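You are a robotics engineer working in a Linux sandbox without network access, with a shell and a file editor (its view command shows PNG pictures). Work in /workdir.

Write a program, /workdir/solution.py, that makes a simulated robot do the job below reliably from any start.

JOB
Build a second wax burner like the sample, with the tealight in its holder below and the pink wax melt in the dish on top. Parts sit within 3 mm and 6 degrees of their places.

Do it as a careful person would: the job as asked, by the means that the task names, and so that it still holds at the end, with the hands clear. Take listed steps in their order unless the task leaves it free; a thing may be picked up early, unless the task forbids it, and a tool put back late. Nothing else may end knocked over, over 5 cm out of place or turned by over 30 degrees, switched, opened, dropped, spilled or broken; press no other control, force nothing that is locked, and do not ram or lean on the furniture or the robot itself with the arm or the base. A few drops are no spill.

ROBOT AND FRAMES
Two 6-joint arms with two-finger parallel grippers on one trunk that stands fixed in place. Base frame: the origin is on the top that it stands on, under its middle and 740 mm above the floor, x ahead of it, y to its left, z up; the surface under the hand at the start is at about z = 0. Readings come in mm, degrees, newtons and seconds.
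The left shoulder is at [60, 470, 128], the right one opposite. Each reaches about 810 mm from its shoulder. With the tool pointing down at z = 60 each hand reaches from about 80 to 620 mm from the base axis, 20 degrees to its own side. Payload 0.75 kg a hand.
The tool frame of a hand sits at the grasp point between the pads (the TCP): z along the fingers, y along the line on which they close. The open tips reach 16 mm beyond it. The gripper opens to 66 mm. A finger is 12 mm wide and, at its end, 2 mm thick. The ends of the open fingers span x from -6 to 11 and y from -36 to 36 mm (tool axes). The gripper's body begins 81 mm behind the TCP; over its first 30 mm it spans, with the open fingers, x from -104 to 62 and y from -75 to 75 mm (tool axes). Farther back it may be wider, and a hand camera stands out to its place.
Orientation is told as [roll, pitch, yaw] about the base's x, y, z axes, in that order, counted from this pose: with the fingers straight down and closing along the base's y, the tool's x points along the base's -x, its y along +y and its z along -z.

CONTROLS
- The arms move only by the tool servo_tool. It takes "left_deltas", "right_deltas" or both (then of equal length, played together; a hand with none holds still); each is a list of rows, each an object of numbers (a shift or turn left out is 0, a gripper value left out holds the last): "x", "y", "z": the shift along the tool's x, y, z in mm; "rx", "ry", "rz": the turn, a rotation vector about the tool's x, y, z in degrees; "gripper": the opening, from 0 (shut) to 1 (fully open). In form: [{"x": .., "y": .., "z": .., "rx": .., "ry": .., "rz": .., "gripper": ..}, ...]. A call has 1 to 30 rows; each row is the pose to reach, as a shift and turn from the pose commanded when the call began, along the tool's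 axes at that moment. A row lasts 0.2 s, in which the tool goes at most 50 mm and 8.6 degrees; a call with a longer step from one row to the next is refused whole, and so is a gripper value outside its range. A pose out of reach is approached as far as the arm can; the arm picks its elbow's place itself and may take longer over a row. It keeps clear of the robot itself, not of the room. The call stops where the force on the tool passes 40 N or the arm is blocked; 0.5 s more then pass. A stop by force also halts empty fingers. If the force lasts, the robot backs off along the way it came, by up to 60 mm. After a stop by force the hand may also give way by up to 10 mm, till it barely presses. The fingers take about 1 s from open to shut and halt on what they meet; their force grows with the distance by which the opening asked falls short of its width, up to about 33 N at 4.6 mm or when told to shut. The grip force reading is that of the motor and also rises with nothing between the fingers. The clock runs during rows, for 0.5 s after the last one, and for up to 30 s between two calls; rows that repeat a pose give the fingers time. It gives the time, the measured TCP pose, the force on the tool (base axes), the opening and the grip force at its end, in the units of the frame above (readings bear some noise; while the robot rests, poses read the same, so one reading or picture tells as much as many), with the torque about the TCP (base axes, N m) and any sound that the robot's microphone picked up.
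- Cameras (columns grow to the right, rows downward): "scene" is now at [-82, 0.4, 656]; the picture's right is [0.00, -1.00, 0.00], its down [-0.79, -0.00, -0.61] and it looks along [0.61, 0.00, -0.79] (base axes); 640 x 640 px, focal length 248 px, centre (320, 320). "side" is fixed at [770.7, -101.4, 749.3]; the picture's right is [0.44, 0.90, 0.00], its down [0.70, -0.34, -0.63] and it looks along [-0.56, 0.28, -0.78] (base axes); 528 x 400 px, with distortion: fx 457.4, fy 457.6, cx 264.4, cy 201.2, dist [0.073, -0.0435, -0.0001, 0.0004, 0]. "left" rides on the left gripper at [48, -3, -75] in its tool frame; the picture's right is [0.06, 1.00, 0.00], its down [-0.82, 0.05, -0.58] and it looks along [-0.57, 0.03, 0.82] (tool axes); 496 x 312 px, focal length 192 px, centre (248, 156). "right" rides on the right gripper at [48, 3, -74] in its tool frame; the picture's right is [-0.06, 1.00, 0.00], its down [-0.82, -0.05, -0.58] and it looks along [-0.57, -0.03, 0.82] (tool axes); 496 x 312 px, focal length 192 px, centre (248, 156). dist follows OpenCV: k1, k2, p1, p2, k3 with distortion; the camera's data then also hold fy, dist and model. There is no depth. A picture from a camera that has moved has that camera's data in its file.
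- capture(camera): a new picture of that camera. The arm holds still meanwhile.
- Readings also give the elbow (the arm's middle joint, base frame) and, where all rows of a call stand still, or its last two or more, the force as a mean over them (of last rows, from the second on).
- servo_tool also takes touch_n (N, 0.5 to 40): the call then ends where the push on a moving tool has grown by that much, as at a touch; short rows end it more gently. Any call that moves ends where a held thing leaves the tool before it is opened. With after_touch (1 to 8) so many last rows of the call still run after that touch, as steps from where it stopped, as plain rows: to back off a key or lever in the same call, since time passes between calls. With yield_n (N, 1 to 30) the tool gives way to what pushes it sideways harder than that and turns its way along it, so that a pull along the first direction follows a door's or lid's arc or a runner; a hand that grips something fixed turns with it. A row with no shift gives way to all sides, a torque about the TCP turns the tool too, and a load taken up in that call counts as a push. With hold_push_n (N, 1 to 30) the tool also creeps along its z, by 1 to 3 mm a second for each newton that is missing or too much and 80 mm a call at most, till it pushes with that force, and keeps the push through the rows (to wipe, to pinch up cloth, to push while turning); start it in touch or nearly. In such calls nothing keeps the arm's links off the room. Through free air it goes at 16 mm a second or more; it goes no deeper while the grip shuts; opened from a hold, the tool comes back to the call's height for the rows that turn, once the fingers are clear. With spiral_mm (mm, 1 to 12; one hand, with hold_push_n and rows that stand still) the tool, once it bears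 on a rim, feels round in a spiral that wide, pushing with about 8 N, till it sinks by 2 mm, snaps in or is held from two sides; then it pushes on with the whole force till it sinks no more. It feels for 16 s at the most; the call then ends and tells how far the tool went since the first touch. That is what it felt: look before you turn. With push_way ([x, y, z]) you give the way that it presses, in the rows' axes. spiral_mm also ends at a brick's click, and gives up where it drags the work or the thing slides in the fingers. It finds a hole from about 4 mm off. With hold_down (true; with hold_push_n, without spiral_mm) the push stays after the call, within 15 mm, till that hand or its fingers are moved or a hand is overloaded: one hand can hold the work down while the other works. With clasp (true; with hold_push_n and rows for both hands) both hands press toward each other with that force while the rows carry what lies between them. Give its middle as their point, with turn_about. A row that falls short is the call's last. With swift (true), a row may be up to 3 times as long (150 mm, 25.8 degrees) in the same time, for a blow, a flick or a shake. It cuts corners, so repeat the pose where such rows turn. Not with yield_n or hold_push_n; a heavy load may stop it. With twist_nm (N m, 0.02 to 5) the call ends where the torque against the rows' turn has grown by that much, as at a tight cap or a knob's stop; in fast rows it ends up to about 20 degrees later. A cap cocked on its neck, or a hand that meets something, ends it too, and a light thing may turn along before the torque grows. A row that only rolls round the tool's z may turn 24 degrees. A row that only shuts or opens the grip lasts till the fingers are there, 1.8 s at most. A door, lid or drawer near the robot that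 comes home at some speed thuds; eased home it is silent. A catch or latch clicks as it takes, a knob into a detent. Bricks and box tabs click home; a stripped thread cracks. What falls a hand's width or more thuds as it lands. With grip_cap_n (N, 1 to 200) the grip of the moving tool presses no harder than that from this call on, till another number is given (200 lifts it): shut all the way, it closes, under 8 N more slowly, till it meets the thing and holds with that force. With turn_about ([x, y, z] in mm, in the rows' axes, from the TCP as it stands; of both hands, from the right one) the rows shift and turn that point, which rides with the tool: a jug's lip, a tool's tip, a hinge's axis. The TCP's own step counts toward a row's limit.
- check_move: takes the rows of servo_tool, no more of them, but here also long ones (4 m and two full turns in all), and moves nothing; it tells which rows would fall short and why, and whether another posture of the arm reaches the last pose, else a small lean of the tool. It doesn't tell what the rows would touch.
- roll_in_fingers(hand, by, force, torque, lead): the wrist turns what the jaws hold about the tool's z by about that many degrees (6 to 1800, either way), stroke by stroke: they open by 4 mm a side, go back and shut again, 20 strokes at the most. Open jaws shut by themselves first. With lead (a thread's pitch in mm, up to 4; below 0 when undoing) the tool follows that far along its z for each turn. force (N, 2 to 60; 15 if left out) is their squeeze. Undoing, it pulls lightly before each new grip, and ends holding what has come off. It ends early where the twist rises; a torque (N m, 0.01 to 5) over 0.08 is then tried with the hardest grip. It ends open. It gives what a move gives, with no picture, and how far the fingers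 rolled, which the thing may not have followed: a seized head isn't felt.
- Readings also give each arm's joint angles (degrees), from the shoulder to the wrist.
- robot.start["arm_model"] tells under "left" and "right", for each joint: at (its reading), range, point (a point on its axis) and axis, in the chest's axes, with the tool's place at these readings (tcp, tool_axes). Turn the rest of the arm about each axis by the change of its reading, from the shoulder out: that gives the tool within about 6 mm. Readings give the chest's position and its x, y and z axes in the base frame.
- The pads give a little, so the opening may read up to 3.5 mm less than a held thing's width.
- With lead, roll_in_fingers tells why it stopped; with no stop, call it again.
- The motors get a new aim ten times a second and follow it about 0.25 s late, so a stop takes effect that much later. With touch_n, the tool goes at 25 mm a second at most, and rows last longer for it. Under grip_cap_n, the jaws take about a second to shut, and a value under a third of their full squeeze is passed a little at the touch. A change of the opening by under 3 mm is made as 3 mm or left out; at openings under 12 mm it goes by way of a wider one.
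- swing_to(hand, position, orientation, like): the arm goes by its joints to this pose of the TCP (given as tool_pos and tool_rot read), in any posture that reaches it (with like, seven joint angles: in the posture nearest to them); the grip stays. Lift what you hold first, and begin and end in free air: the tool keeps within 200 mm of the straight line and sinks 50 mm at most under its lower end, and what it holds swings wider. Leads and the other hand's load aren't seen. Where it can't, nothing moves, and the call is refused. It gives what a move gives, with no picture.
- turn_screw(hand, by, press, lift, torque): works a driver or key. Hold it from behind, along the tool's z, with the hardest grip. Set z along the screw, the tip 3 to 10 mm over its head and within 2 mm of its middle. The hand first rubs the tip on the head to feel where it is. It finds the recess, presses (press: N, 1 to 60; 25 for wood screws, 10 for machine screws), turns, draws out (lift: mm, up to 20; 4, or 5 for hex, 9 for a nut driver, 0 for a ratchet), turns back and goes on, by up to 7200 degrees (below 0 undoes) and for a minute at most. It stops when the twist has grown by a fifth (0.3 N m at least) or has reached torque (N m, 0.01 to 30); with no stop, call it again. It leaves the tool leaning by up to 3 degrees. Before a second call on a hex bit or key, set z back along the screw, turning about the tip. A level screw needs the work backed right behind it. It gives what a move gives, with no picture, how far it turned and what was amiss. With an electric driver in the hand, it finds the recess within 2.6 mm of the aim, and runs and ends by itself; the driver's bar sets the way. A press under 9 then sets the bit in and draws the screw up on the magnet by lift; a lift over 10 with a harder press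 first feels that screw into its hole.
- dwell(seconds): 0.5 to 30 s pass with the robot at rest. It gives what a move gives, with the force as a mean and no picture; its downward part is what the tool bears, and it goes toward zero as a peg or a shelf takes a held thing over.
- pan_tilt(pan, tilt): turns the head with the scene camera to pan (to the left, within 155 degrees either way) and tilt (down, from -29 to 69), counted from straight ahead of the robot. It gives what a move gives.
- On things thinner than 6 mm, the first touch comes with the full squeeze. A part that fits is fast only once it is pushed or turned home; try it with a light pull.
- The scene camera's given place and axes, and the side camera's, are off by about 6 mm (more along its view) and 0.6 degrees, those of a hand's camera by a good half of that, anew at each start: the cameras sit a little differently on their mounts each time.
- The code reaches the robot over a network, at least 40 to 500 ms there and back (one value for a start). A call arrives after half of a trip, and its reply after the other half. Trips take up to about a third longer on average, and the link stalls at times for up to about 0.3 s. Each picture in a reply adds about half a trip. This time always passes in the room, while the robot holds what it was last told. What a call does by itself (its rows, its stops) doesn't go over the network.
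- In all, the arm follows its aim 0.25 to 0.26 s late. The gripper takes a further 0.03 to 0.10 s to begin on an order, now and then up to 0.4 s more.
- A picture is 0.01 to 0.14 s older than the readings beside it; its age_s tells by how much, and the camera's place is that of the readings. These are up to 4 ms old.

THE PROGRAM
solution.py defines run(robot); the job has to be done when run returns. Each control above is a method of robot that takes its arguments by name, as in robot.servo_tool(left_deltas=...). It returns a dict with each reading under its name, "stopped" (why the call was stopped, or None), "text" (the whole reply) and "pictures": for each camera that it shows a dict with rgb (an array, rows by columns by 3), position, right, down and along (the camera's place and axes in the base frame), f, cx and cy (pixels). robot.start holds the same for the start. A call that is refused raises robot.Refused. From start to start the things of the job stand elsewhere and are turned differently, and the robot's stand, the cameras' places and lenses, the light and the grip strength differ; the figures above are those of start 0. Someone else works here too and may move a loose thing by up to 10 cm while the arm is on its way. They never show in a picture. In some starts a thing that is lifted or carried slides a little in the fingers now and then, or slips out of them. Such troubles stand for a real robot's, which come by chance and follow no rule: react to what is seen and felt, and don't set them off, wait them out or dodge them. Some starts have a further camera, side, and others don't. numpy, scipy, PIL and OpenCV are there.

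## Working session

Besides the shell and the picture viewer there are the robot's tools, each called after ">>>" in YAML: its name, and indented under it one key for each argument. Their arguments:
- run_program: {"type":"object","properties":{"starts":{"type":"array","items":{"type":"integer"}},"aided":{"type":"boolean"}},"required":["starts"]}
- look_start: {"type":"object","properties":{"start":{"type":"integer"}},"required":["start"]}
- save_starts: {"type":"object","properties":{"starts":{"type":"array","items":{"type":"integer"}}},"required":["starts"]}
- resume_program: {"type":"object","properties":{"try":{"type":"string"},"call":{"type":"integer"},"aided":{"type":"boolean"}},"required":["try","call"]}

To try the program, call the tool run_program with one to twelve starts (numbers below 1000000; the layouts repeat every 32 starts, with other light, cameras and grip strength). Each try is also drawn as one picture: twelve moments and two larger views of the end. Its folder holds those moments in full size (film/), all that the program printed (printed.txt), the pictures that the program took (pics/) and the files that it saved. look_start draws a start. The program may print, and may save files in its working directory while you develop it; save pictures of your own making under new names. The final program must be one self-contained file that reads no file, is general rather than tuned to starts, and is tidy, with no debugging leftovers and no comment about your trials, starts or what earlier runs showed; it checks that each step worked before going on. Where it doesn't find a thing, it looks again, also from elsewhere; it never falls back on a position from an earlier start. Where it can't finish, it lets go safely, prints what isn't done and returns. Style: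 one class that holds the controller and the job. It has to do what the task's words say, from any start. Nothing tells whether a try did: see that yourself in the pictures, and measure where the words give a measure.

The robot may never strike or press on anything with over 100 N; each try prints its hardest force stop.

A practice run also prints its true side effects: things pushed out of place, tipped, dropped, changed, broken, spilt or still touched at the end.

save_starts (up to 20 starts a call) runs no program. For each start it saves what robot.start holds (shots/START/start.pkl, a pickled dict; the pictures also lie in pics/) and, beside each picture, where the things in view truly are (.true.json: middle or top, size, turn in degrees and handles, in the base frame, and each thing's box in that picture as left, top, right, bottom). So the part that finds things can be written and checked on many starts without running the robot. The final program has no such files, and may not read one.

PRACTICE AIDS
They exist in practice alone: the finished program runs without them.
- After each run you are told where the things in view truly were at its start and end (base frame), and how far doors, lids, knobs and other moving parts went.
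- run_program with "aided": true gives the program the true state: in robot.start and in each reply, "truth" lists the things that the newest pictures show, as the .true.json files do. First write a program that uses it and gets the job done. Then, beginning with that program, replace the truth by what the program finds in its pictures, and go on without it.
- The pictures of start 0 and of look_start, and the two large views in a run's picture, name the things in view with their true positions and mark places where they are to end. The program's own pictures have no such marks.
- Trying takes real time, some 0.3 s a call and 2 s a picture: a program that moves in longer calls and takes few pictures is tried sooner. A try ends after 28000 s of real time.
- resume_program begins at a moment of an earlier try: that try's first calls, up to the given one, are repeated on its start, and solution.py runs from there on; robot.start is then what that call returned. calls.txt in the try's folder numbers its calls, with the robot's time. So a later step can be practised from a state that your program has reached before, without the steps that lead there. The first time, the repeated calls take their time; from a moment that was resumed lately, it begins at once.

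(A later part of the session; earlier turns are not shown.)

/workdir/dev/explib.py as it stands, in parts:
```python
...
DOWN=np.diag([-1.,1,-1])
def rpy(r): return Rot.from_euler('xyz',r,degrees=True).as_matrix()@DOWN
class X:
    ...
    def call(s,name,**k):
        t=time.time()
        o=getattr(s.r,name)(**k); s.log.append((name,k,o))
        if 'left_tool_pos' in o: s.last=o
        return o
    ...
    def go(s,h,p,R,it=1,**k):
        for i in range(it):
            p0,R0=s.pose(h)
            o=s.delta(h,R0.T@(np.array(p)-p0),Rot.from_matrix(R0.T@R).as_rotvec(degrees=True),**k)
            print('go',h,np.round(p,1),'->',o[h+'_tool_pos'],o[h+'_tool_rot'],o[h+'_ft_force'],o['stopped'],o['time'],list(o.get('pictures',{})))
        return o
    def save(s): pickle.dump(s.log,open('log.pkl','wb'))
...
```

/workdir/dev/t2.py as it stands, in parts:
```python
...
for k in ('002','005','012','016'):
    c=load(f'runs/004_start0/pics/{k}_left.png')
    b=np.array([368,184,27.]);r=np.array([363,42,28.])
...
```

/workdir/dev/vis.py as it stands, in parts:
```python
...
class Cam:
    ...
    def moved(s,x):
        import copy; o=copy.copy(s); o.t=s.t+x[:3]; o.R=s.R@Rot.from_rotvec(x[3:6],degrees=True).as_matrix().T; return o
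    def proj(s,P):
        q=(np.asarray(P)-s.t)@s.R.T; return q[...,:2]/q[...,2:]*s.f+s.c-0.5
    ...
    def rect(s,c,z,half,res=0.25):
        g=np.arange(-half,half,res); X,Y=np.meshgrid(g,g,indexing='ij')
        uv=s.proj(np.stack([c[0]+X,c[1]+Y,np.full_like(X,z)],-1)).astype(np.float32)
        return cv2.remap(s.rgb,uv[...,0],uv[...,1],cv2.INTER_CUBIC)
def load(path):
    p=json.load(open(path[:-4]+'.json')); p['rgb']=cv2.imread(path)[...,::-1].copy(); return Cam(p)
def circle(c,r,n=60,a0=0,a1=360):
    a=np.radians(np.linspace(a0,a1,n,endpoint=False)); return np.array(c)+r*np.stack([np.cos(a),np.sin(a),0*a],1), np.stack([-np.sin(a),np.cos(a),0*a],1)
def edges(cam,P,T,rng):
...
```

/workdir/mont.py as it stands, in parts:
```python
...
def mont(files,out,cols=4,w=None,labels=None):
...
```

View /workdir/pics/z.png

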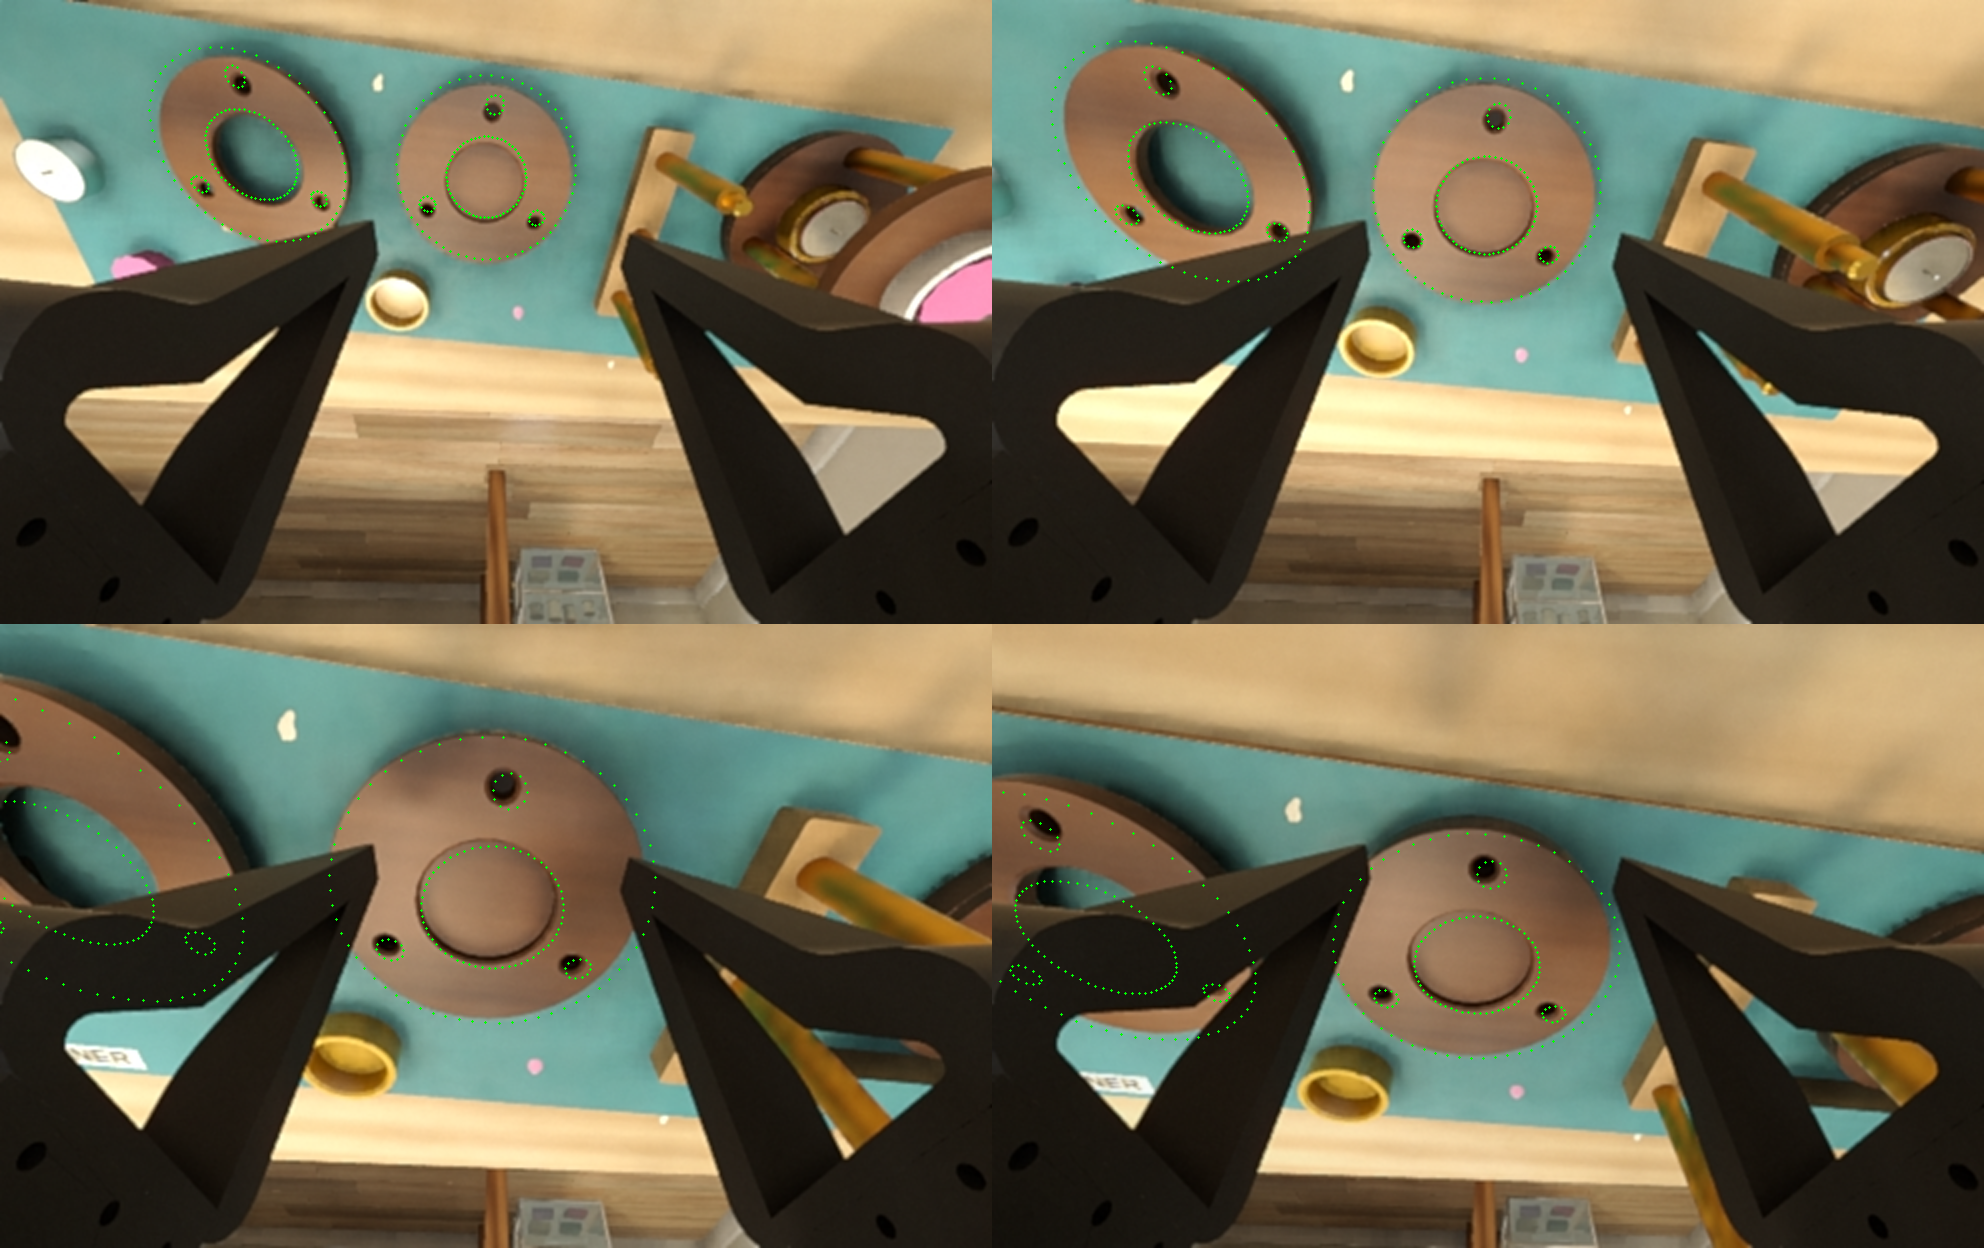

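```bash
cd /workdir; cat > dev/truth.py <<'E'
import json,glob,numpy as np
def truth(s):
    T={}
    for f in sorted(glob.glob(f'/workdir/shots/{s%32}/pics/*.true.json')):
        for t in json.load(open(f))['things']: T[(t['name'],tuple(t['centre']))]=t
    D={}
    for k,t in sorted(T.items()): D.setdefault(k[0].split()[-1],[]).append(t)
    return D
E
cat > dev/t3.py <<'E'
import sys; sys.path.insert(0,'dev')
from truth import *
np.set_printoptions(precision=2,suppress=True,linewidth=200)
A=[]
for s in range(32):
    D=truth(s)
    if 'board' not in D: continue
    b=D['board'][0]; c=np.array(b['centre'][:2])
    d=np.array(D['burner'][0]['centre'][:2])-D['ring'][0]['centre'][:2]
    y=np.arctan2(d[1],d[0])-np.arctan2(9,370)
    R=np.array([[np.cos(y),np.sin(y)],[-np.sin(y),np.cos(y)]])
    P=[R@(np.array(t['centre'][:2])-c) for t in D['base']+D['ring']+D['burner']]+sorted([R@(np.array(t['centre'][:2])-c) for t in D['leg']],key=lambda p:p[1])
    A.append(np.r_[np.ravel(P),(np.degrees(y)-b['yaw']+180)%360-180])
    print(s,[ (k,np.round(R@(np.array(D[k][0]['centre'][:2])-c)).astype(int).tolist(),D[k][0]['tilt']) for k in ('holder','tealight','dish','melt')])
print(np.mean(A,0),np.std(A,0))
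E
python3 dev/t3.py
cat > dev/t4.py <<'E'
import sys; sys.path.insert(0,'dev'); sys.path.insert(0,'.')
from vis import *; from mont import mont
ims=[]
y=np.radians(86.0); K=np.array([[np.cos(y),-np.sin(y),0],[np.sin(y),np.cos(y),0],[0,0,1]]); o=np.array([406,182,0.])
def model(cam):
    out=[]
    for c,r,h in (((0,38,27),56,18),((-142,33,28),55,10)):
        P,T=circle(o+K@c,r,120); n=np.cross(T,[0,0,1]); vis=((cam.t-P)*n).sum(1)<0
        out.append((P[vis],T[vis]))
    for a in (90,210,330):
        for c in ((0,38,27),(-142,33,28)):
            out.append(circle(o+K@(np.array(c)+42*np.array([np.cos(np.radians(a)),np.sin(np.radians(a)),0])),5.5,12))
    xs=np.linspace(-300,300,100)
    P=o+np.stack([xs,0*xs-105,0*xs+9],1)@K.T; out.append((P,np.tile(K[:,0],(100,1))))
    P=o+np.stack([xs,0*xs+105,0*xs+9],1)@K.T; out.append((P,np.tile(K[:,0],(100,1))))
    return np.vstack([a for a,b in out]),np.vstack([b for a,b in out])
for k in ('002','005','009','012','016','066'):
    c0=c=load(f'runs/004_start0/pics/{k}_left.png'); x=np.zeros(6)
    for rng in (10,6,4,3,2,2):
        P,T=model(c); e,n,ok=edges(c,P,T,rng)
        x=least_squares(lambda x:((c0.moved(x).proj(P[ok])-e[ok])*n[ok]).sum(1),x,loss='cauchy',f_scale=rng/6).x; c=c0.moved(x)
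    print(k,x)
    ims.append(c.rect(o+K@(0,38,27),27,62,0.2)[...,::-1].copy())
    if k in('005','002','066'): ims.append(c.rect(o+K@(-142,33,28),28,62,0.2)[...,::-1].copy())
mont(ims,'pics/z.png',3)
E
python3 dev/t4.py
```

```text
0 [('holder', [-58, -63], 0), ('tealight', [-274, 10], 0), ('dish', [-300, 134], 0), ('melt', [-245, -63], 0)]
1 [('holder', [-58, -63], 0), ('tealight', [-263, -95], 0), ('dish', [-289, 84], 0), ('melt', [-267, -32], 0)]
2 [('holder', [-57, -63], 0), ('tealight', [-236, -127], 15), ('dish', [-310, 70], 18), ('melt', [-309, -45], 23)]
3 [('holder', [-58, -63], 0), ('tealight', [-294, -94], 0), ('dish', [-282, 71], 0), ('melt', [-163, -113], 30)]
4 [('holder', [-57, -63], 0), ('tealight', [-149, -120], 19), ('dish', [-323, 87], 12), ('melt', [-170, 152], 0)]
5 [('holder', [-58, -63], 0), ('tealight', [-316, -61], 17), ('dish', [-248, 112], 18), ('melt', [-180, -117], 22)]
6 [('holder', [-156, -94], 0), ('tealight', [-250, 143], 0), ('dish', [-229, -103], 0), ('melt', [-281, -19], 0)]
8 [('holder', [-58, -62], 0), ('tealight', [-242, 121], 16), ('dish', [-239, -123], 14), ('melt', [-297, 46], 0)]
9 [('holder', [-208, -122], 15), ('tealight', [-139, -68], 0), ('dish', [-260, 86], 0), ('melt', [-307, -62], 25)]
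10 [('holder', [-57, -63], 0), ('tealight', [-199, -98], 0), ('dish', [-276, -13], 0), ('melt', [-268, -103], 0)]
11 [('holder', [153, -83], 0), ('tealight', [-349, -84], 0), ('dish', [-297, -1], 0), ('melt', [-343, 165], 0)]
12 [('holder', [-57, -63], 0), ('tealight', [-313, -38], 18), ('dish', [-217, -83], 0), ('melt', [-189, 163], 0)]
13 [('holder', [162, 161], 0), ('tealight', [-119, -71], 0), ('dish', [-297, -70], 0), ('melt', [-207, -106], 0)]
14 [('holder', [-288, -118], 17), ('tealight', [53, -68], 0), ('dish', [-167, -105], 0), ('melt', [-267, 147], 0)]
15 [('holder', [-224, -85], 0), ('tealight', [-305, -84], 27), ('dish', [-143, 150], 0), ('melt', [-335, 36], 0)]
16 [('holder', [116, -95], 0), ('tealight', [-362, 1], 0), ('dish', [-348, 155], 0), ('melt', [-258, -78], 0)]
17 [('holder', [-58, -62], 0), ('tealight', [-139, -67], 0), ('dish', [-305, 43], 23), ('melt', [-213, -95], 0)]
18 [('holder', [-251, 46], 0), ('tealight', [-254, 169], 0), ('dish', [-318, -68], 13), ('melt', [-184, 162], 0)]
20 [('holder', [113, -116], 16), ('tealight', [-198, -113], 30), ('dish', [-262, 93], 0), ('melt', [-273, -52], 0)]
21 [('holder', [-164, -119], 16), ('tealight', [127, -120], 16), ('dish', [-310, 17], 18), ('melt', [-327, -74], 0)]
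22 [('holder', [-275, -122], 15), ('tealight', [-92, -70], 0), ('dish', [-307, 142], 0), ('melt', [-275, 16], 0)]
23 [('holder', [-342, -89], 0), ('tealight', [179, -90], 0), ('dish', [-314, 78], 16), ('melt', [-347, -2], 0)]
24 [('holder', [104, 168], 0), ('tealight', [-200, -92], 0), ('dish', [-308, -90], 19), ('melt', [-248, 17], 0)]
25 [('holder', [125, -89], 0), ('tealight', [-154, -116], 23), ('dish', [-295, 81], 0), ('melt', [-221, -104], 0)]
26 [('holder', [-9, -70], 0), ('tealight', [-183, -68], 0), ('dish', [-287, 95], 0), ('melt', [-278, -91], 0)]
27 [('holder', [-57, -62], 0), ('tealight', [129, -75], 0), ('dish', [-279, 44], 0), ('melt', [-153, -87], 0)]
28 [('holder', [-217, -122], 15), ('tealight', [-306, 149], 0), ('dish', [-295, 44], 0), ('melt', [-252, -32], 0)]
29 [('holder', [-170, -138], 0), ('tealight', [-261, -126], 16), ('dish', [-255, 98], 0), ('melt', [-311, 7], 21)]
31 [('holder', [-287, -116], 18), ('tealight', [-195, 144], 0), ('dish', [-304, -6], 23), ('melt', [-199, -84], 0)]
[  -0.36   38.05 -142.35   33.46  227.57   42.46  112.32  -33.79  111.83   16.18  111.2    66.19   -0.53] [0.35 0.14 0.36 0.32 0.29 0.31 0.47 0.45 0.41 0.42 0.33 0.38 0.28]
002 [ 2.71  4.47  6.71 -0.48  1.72 -0.58]
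005 [ 3.    2.92  6.7  -0.21  1.75 -0.25]
009 [ 3.19  3.22  6.55 -0.26  1.72 -0.09]
012 [ 3.33  2.79  6.65 -0.1   1.73  0.1 ]
016 [ 3.27  5.23  5.16 -0.64  1.39 -0.06]
066 [ 2.28  4.72  5.08 -0.67  1.45 -0.14]
```

View /workdir/pics/z.png

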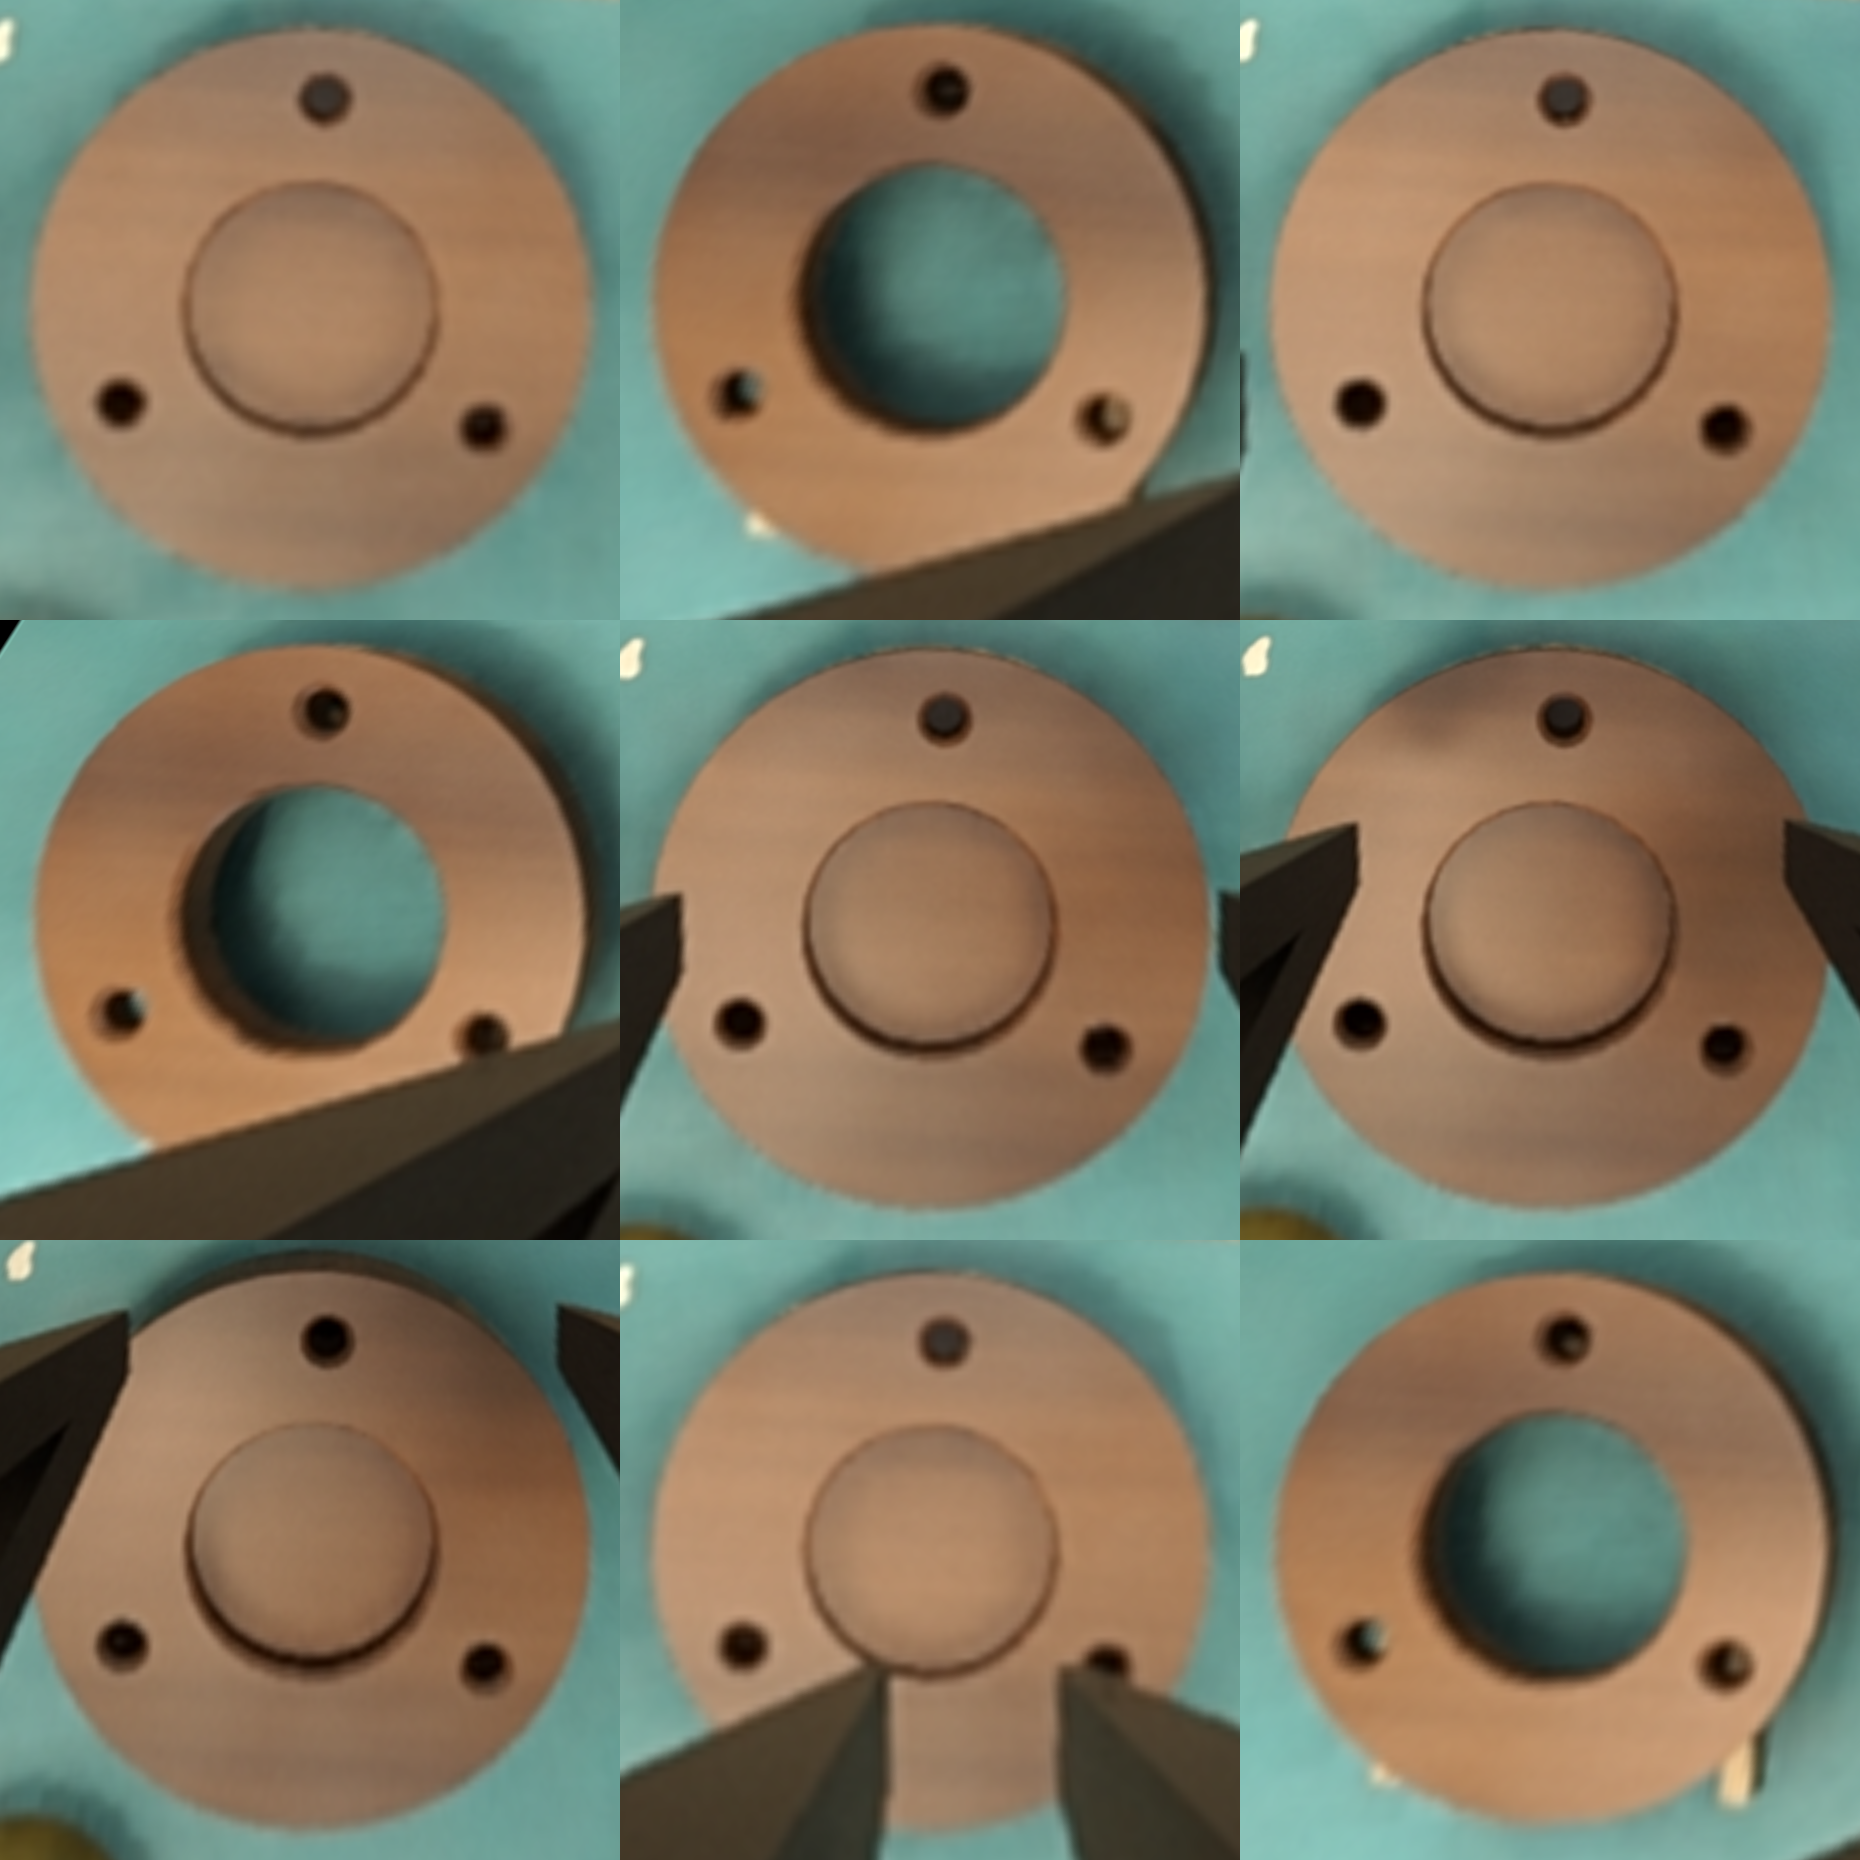

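```bash
cd /workdir; cat >> dev/explib.py <<'E'
J6=[0,1,3,4,5,6]
class Kin:
    def __init__(s,st,h):
        m=st['arm_model'][h]; o=np.array(st['chest position'])
        s.at=np.array(m['at'])[J6]; s.pt=np.array(m['point'])[J6]+o; s.ax=np.array(m['axis'])[J6]; s.ax/=np.linalg.norm(s.ax,axis=1,keepdims=True)
        s.p=np.array(m['tcp'])+o; u,_,v=np.linalg.svd(np.array(m['tool_axes']).T); s.R=u@v
    def fk(s,q,jac=False):
        R=np.eye(3);t=np.zeros(3);A=[];P=[]
        for a,p,d in zip(s.ax,s.pt,q-s.at):
            A.append(R@a);P.append(R@p+t)
            r=Rot.from_rotvec(a*d,degrees=True).as_matrix(); t=R@(p-r@p)+t; R=R@r
        p=R@s.p+t
        if jac: return p,R@s.R,np.vstack([np.cross(A,p-np.array(P)).T*np.pi/180,np.array(A).T])
        return p,R@s.R
    def ik(s,p,R,q):
        q=np.array(q,float)
        for i in range(20):
            p0,R0,J=s.fk(q,True); e=np.r_[p-p0,Rot.from_matrix(R@R0.T).as_rotvec(degrees=True)]
            q+=np.linalg.solve(J,e)
            if abs(e).max()<1e-4: break
        return q
E
cat > dev/t5.py <<'E'
import sys; sys.path.insert(0,'dev')
from explib import *
np.set_printoptions(precision=2,suppress=True,linewidth=200)
L=pickle.load(open('runs/004_start0/log.pkl','rb'))
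k=Kin(L[0][2],'left')
for n,a,o in L[:20]:
    if 'left_tool_pos' not in o: continue
    q=np.array(o['left_joint angles'])[J6]; p,R=k.fk(q)
    print(p-o['left_tool_pos'],Rot.from_matrix(R@rpy(o['left_tool_rot']).T).as_rotvec(degrees=True),k.ik(np.array(o['left_tool_pos']),rpy(o['left_tool_rot']),q)-q)
tp=None
for n,a,o in L:
    if 'left_tool_pos' in o: tp=o
    if n=='capture':
        p=o['pictures']['left'];R=rpy(tp['left_tool_rot']);C=np.array([p['right'],p['down'],p['along']]); print(R.T@(p['position']-tp['left_tool_pos']),np.round(C[2]@R*100,2),np.round(C[0]@R*100,2),p['age_s'])
print(L[2][2]['taken'], L[2][2]['text'])
E
python3 dev/t5.py
cat dev/explib.py > solution.py; cat >> solution.py <<'E'
def run(robot):
    x=X(robot)
    np.set_printoptions(precision=2,suppress=True,linewidth=200)
    try:
        x.go('right',[330,-250,230],DOWN)
        for h,pos in (('left',[350,200,190]),('right',[330,-200,160])):
            k=Kin(robot.start,h)
            x.go(h,pos,DOWN)
            p,R=x.pose(h); q=k.ik(p,R,np.array(x.last[h+'_joint angles'])[J6]); qc=q.copy(); q0=q.copy()
            def cmd(qs):
                nonlocal qc
                p,R=k.fk(qc); rows=[]
                for q in qs:
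                    p1,R1=k.fk(q); rows.append(dict(zip(('x','y','z','rx','ry','rz'),map(float,np.r_[R.T@(p1-p),Rot.from_matrix(R.T@R1).as_rotvec(degrees=True)]))))
                o=x.call('servo_tool',**{h+'_deltas':rows}); qc=qs[-1].copy()
                p,R=x.pose(h); qm=k.ik(p,R,qc); J=k.fk(qm,True)[2]
                tau=J[:3].T@o[h+'_ft_force']*180/np.pi/1000+J[3:].T@o[h+'_torque']
                print(h,'cmd',qc-q0,'lag',qc-qm,'tau',tau,o['time'])
            sg=np.array([1,-1,1,1,1,1.])
            for a in (2,-2,2,-2):
                cmd([qc+(q0+a*sg-qc)*f for f in (.25,.5,.75,1,1,1)])
            cmd([qc]*5);cmd([qc]*10)
            for a in np.r_[np.arange(-1.7,1.1,0.3),np.arange(0.7,-1.3,-0.3)]:
                cmd([q0+a*sg]*3)
            for a in (2,-2,2,-2):
                cmd([qc+(q0+a*sg-qc)*f for f in np.r_[np.linspace(0.05,1,20),1,1]])
            for rep in range(3):
                cmd([q0+sg*(-1)**(i+rep)*(1.2-i*0.08) for i in range(14) for _ in range(2)]+[q0,q0])
        def pose(yaw,tilt): return Rot.from_euler('yz',[-tilt,yaw],degrees=True).as_matrix()@DOWN
        x.go('left',[330,230,210],DOWN)
        for p,R in (([251-15,-108,80],pose(0,0)),([251-60,-108,50],pose(0,20)),([377-15,-91,80],pose(0,0)),([377-50,-91,60],pose(0,20)),([452-25,-67,80],pose(0,15)),([452-60,-67,70],pose(0,25))):
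            x.go('right',np.array(p)+[0,0,50],R);x.go('right',p,R); x.call('capture',camera='right')
        x.go('right',[300,-100,200],DOWN)
        for p,R in (([450,120,150],pose(0,0)),([450,120,80],pose(0,0)),([350,180,200],pose(0,0)),([330,290,180],pose(0,0)),([330,290,180],pose(80,0)),([350,410,190],pose(0,0)),([350,410,220],pose(0,0)),([250,330,220],pose(0,0)),([250,350,130],pose(0,35)),([250,330,220],pose(0,0))):
            x.go('left',p,R); x.call('capture',camera='left')
        x.go('right',[280,-100,130],pose(90,50))
        for yaw in (0,90,-90):
            x.go('left',[280,120,200],pose(yaw,0)); x.call('capture',camera='right'); x.call('capture',camera='side')
    finally:
        x.save()
E
```

```text
[-0.09 -0.06  0.05] [ 0.02 -0.04 -0.04] [-0.04  0.03 -0.02  0.04  0.02  0.01]
[ 0.28 -0.47 -0.06] [ 0.03 -0.09 -0.06] [-0.06 -0.07  0.09  0.09  0.03 -0.01]
[0.23 0.01 0.32] [-0.   -0.02  0.11] [ 0.01 -0.    0.07  0.02 -0.05 -0.1 ]
[ 0.01 -0.21 -0.12] [ 0.06 -0.06  0.  ] [-0.06 -0.04  0.03  0.09  0.01 -0.09]
[ 0.05 -0.17  0.6 ] [-0.07  0.02  0.09] [ 0.02  0.03  0.07 -0.07 -0.07 -0.05]
[ 0.17 -0.49  0.33] [-0.11 -0.03  0.09] [-0.   -0.    0.07 -0.06  0.03 -0.07]
[-0.28 -0.13  0.34] [-0.04  0.04 -0.  ] [-0.01  0.04  0.01 -0.06 -0.05  0.02]
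[-0.08 -0.31 -0.18] [ 0.02  0.05 -0.02] [-0.03 -0.07  0.07 -0.03 -0.05  0.  ]
[-0.09 -0.19 -0.22] [-0.04  0.03 -0.04] [-0.   -0.03 -0.01 -0.05  0.05  0.06]
[ 0.27 -0.19  0.2 ] [-0.07  0.05  0.  ] [ 0.06 -0.02  0.08 -0.1  -0.04  0.1 ]
[0.27 0.24 0.21] [ 0.09 -0.01 -0.04] [ 0.02 -0.02  0.07  0.08 -0.11  0.02]
[ 0.15  0.61 -0.28] [ 0.09 -0.02  0.06] [ 0.04  0.   -0.06  0.08  0.01 -0.05]
[-0.11 -0.16 -0.25] [-0.01 -0.02 -0.04] [-0.03 -0.02 -0.03  0.    0.07  0.01]
[-0.07 -0.15  0.13] [ 0.01 -0.08 -0.04] [-0.06  0.03 -0.01  0.08  0.03 -0.05]
[ 0.07 -0.23 -0.1 ] [ 0.09 -0.02 -0.04] [-0.05 -0.08  0.09  0.08 -0.07 -0.05]
[ 48.94  -3.35 -74.4 ] [-57.48   3.47  81.76] [ 5.9  99.83 -0.07] 0.12
[ 48.84  -3.3  -74.27] [-57.46   3.51  81.76] [ 5.91 99.82 -0.13] 0.124
[ 48.96  -3.2  -74.38] [-57.44   3.43  81.78] [ 6.04 99.82  0.05] 0.105
[ 48.89  -3.3  -74.25] [-57.39   3.38  81.82] [ 5.87 99.82 -0.02] 0.109
[ 48.89  -3.08 -74.6 ] [-57.41   3.33  81.81] [ 5.9  99.82  0.07] 0.1
[ 48.68  -3.29 -74.56] [-57.44   3.48  81.78] [ 5.97 99.82 -0.04] 0.108
[ 48.82  -3.02 -74.47] [-57.44   3.4   81.78] [ 6.01 99.82  0.07] 0.102
[ 49.25  -3.2  -74.54] [-57.47   3.54  81.76] [ 6.01 99.82 -0.09] 0.129
[ 48.73  -3.32 -74.4 ] [-57.42   3.44  81.81] [ 6.03 99.81  0.03] 0.1
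 taken
```

>>> run_program:
  starts: [0]
  aided: true

```text
start 0: the program ran to its end; ended at 216 s after 113 calls; force stops 0; side effects: none; picture: runs/005_start0/film.png
truly, at the start (base frame, mm): burner base middle [368.0, 184.0, 18.0], turned 86.0 degrees; brass leg middle [448.0, 291.0, 65.0], turned 86.0 degrees; brass leg middle [398.0, 294.0, 65.0], turned 86.0 degrees; brass leg middle [348.0, 297.0, 65.0], turned 86.0 degrees; tealight holder middle [465.0, 120.0, 18.0], turned 86.0 degrees; white tealight middle [377.0, -91.0, 21.0], turned 53.0 degrees; burner ring middle [363.0, 42.0, 23.0], turned 86.0 degrees; melt dish middle [251.0, -108.0, 13.0], turned -75.0 degrees; pink wax melt middle [452.0, -67.0, 18.0], turned -41.0 degrees; sample burner middle [380.0, 412.0, 70.0], turned 86.0 degrees; teal kit board middle [406.0, 182.0, 15.0], turned 86.0 degrees
truly, at the end (base frame, mm): burner base middle [368.0, 184.0, 18.0], turned 86.0 degrees; brass leg middle [448.0, 291.0, 65.0], turned 86.0 degrees; brass leg middle [398.0, 294.0, 65.0], turned 86.0 degrees; brass leg middle [348.0, 297.0, 65.0], turned 86.0 degrees; tealight holder middle [449.0, 68.0, 18.0], turned 86.0 degrees; white tealight middle [377.0, -91.0, 21.0], turned 53.0 degrees; burner ring middle [363.0, 42.0, 23.0], turned 86.0 degrees; melt dish middle [251.0, -108.0, 13.0], turned -75.0 degrees; pink wax melt middle [452.0, -67.0, 18.0], turned -41.0 degrees; teal kit board middle [406.0, 182.0, 15.0], turned 86.0 degrees; sample burner middle [380.0, 412.0, 70.0], turned 86.0 degrees; purple t-shirt middle [334.0, -502.0, 33.0], its own corners (two of the hem, then the upper outer ends) [[361.0, -458.0, 35.0], [370.0, -481.0,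 1.0], [328.0, -542.0, 1.0], [310.0, -385.0, 11.0]], the middle of its top edge [272.0, -495.0, 2.0], 18% lying open
[239.3, -101.0, 83.7] [0.6, -0.3, 0.0] [1.0, -0.9, 1.2] None 155.7 []
go right [ 191 -108  100] -> [190.6, -107.9, 93.2] [-0.5, -19.7, -0.2] [0.9, 3.2, 0.2] None 157.4 []
go right [ 191 -108   50] -> [191.3, -107.4, 57.6] [0.4, -20.2, -0.3] [-0.3, 0.6, 1.2] None 158.7 []
go right [362 -91 130] -> [356.3, -92.1, 124.4] [-0.4, 0.1, 0.3] [-2.7, -3.6, -0.9] None 161.2 []
go right [362 -91  80] -> [363.0, -84.9, 84.9] [0.8, -0.1, 0.3] [-0.1, 1.7, 1.7] None 162.4 []
go right [327 -91 110] -> [330.5, -94.9, 99.6] [-1.1, -19.3, 0.1] [2.0, 3.4, 0.7] None 164.2 []
go right [327 -91  60] -> [328.9, -90.6, 71.6] [0.8, -20.6, -0.5] [0.2, -0.4, 0.9] None 165.4 []
go right [427 -67 130] -> [421.3, -66.1, 123.5] [-0.2, -14.6, 0.2] [-3.4, -4.1, -0.2] None 167.4 []
go right [427 -67  80] -> [427.6, -63.1, 85.9] [0.2, -15.3, 0.7] [0.0, 0.5, 0.6] None 168.6 []
go right [392 -67 120] -> [394.7, -71.9, 106.8] [-1.0, -24.2, -0.3] [3.4, 4.6, 0.3] None 169.9 []
go right [392 -67  70] -> [393.8, -66.9, 83.0] [1.2, -25.6, -0.6] [1.3, 1.2, 2.0] None 171.2 []
go right [ 300 -100  200] -> [296.0, -95.8, 187.8] [-1.5, 0.3, 0.1] [-0.5, 0.4, -1.6] None 173.5 []
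go left [450 120 150] -> [450.6, 121.6, 152.2] [-0.1, 0.1, -0.2] [-4.6, 4.4, -1.2] None 175.7 []
go left [450 120  80] -> [453.6, 119.4, 85.2] [-0.5, -0.4, -0.1] [-0.2, -0.3, 1.7] None 177.3 []
go left [350 180 200] -> [349.1, 177.3, 191.9] [0.6, 0.4, 0.0] [4.0, -2.5, 0.2] None 179.6 []
go left [330 290 180] -> [326.6, 289.4, 182.6] [-0.3, 0.1, 0.0] [1.1, -2.7, 0.8] None 181.6 []
go left [330 290 180] -> [329.3, 290.6, 181.6] [-0.6, 0.2, 79.7] [-0.8, 0.5, 0.2] None 185.4 []
go left [350 410 190] -> [351.1, 407.7, 186.8] [-0.2, 0.5, 0.7] [2.5, -1.4, -0.2] None 189.1 []
go left [350 410 220] -> [346.7, 411.9, 215.6] [0.1, 0.7, -0.2] [-0.2, -0.7, -0.7] None 190.5 []
go left [250 330 220] -> [253.1, 330.7, 225.0] [-0.1, -1.0, 0.1] [1.9, -0.4, 1.4] None 192.7 []
go left [250 350 130] -> [250.6, 350.7, 130.7] [0.2, -35.2, 0.2] [1.3, -1.2, 0.7] None 194.8 []
go left [250 330 220] -> [245.3, 331.4, 218.3] [0.0, 0.0, -0.7] [-2.3, 0.2, -2.0] None 197.0 []
go right [ 280 -100  130] -> [279.4, -99.0, 137.4] [-1.7, -51.1, 91.6] [-0.4, 1.0, 2.0] None 201.4 []
go left [280 120 200] -> [284.9, 122.9, 197.0] [0.7, 0.1, -0.1] [-1.7, 2.9, -0.8] None 204.0 []
go left [280 120 200] -> [280.0, 117.5, 199.9] [0.0, -0.3, 90.0] [-0.7, 1.0, -0.5] None 208.3 []
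go left [280 120 200] -> [278.3, 117.0, 197.3] [-0.3, -0.1, -89.6] [1.0, -1.8, 0.5] None 215.2 []
```

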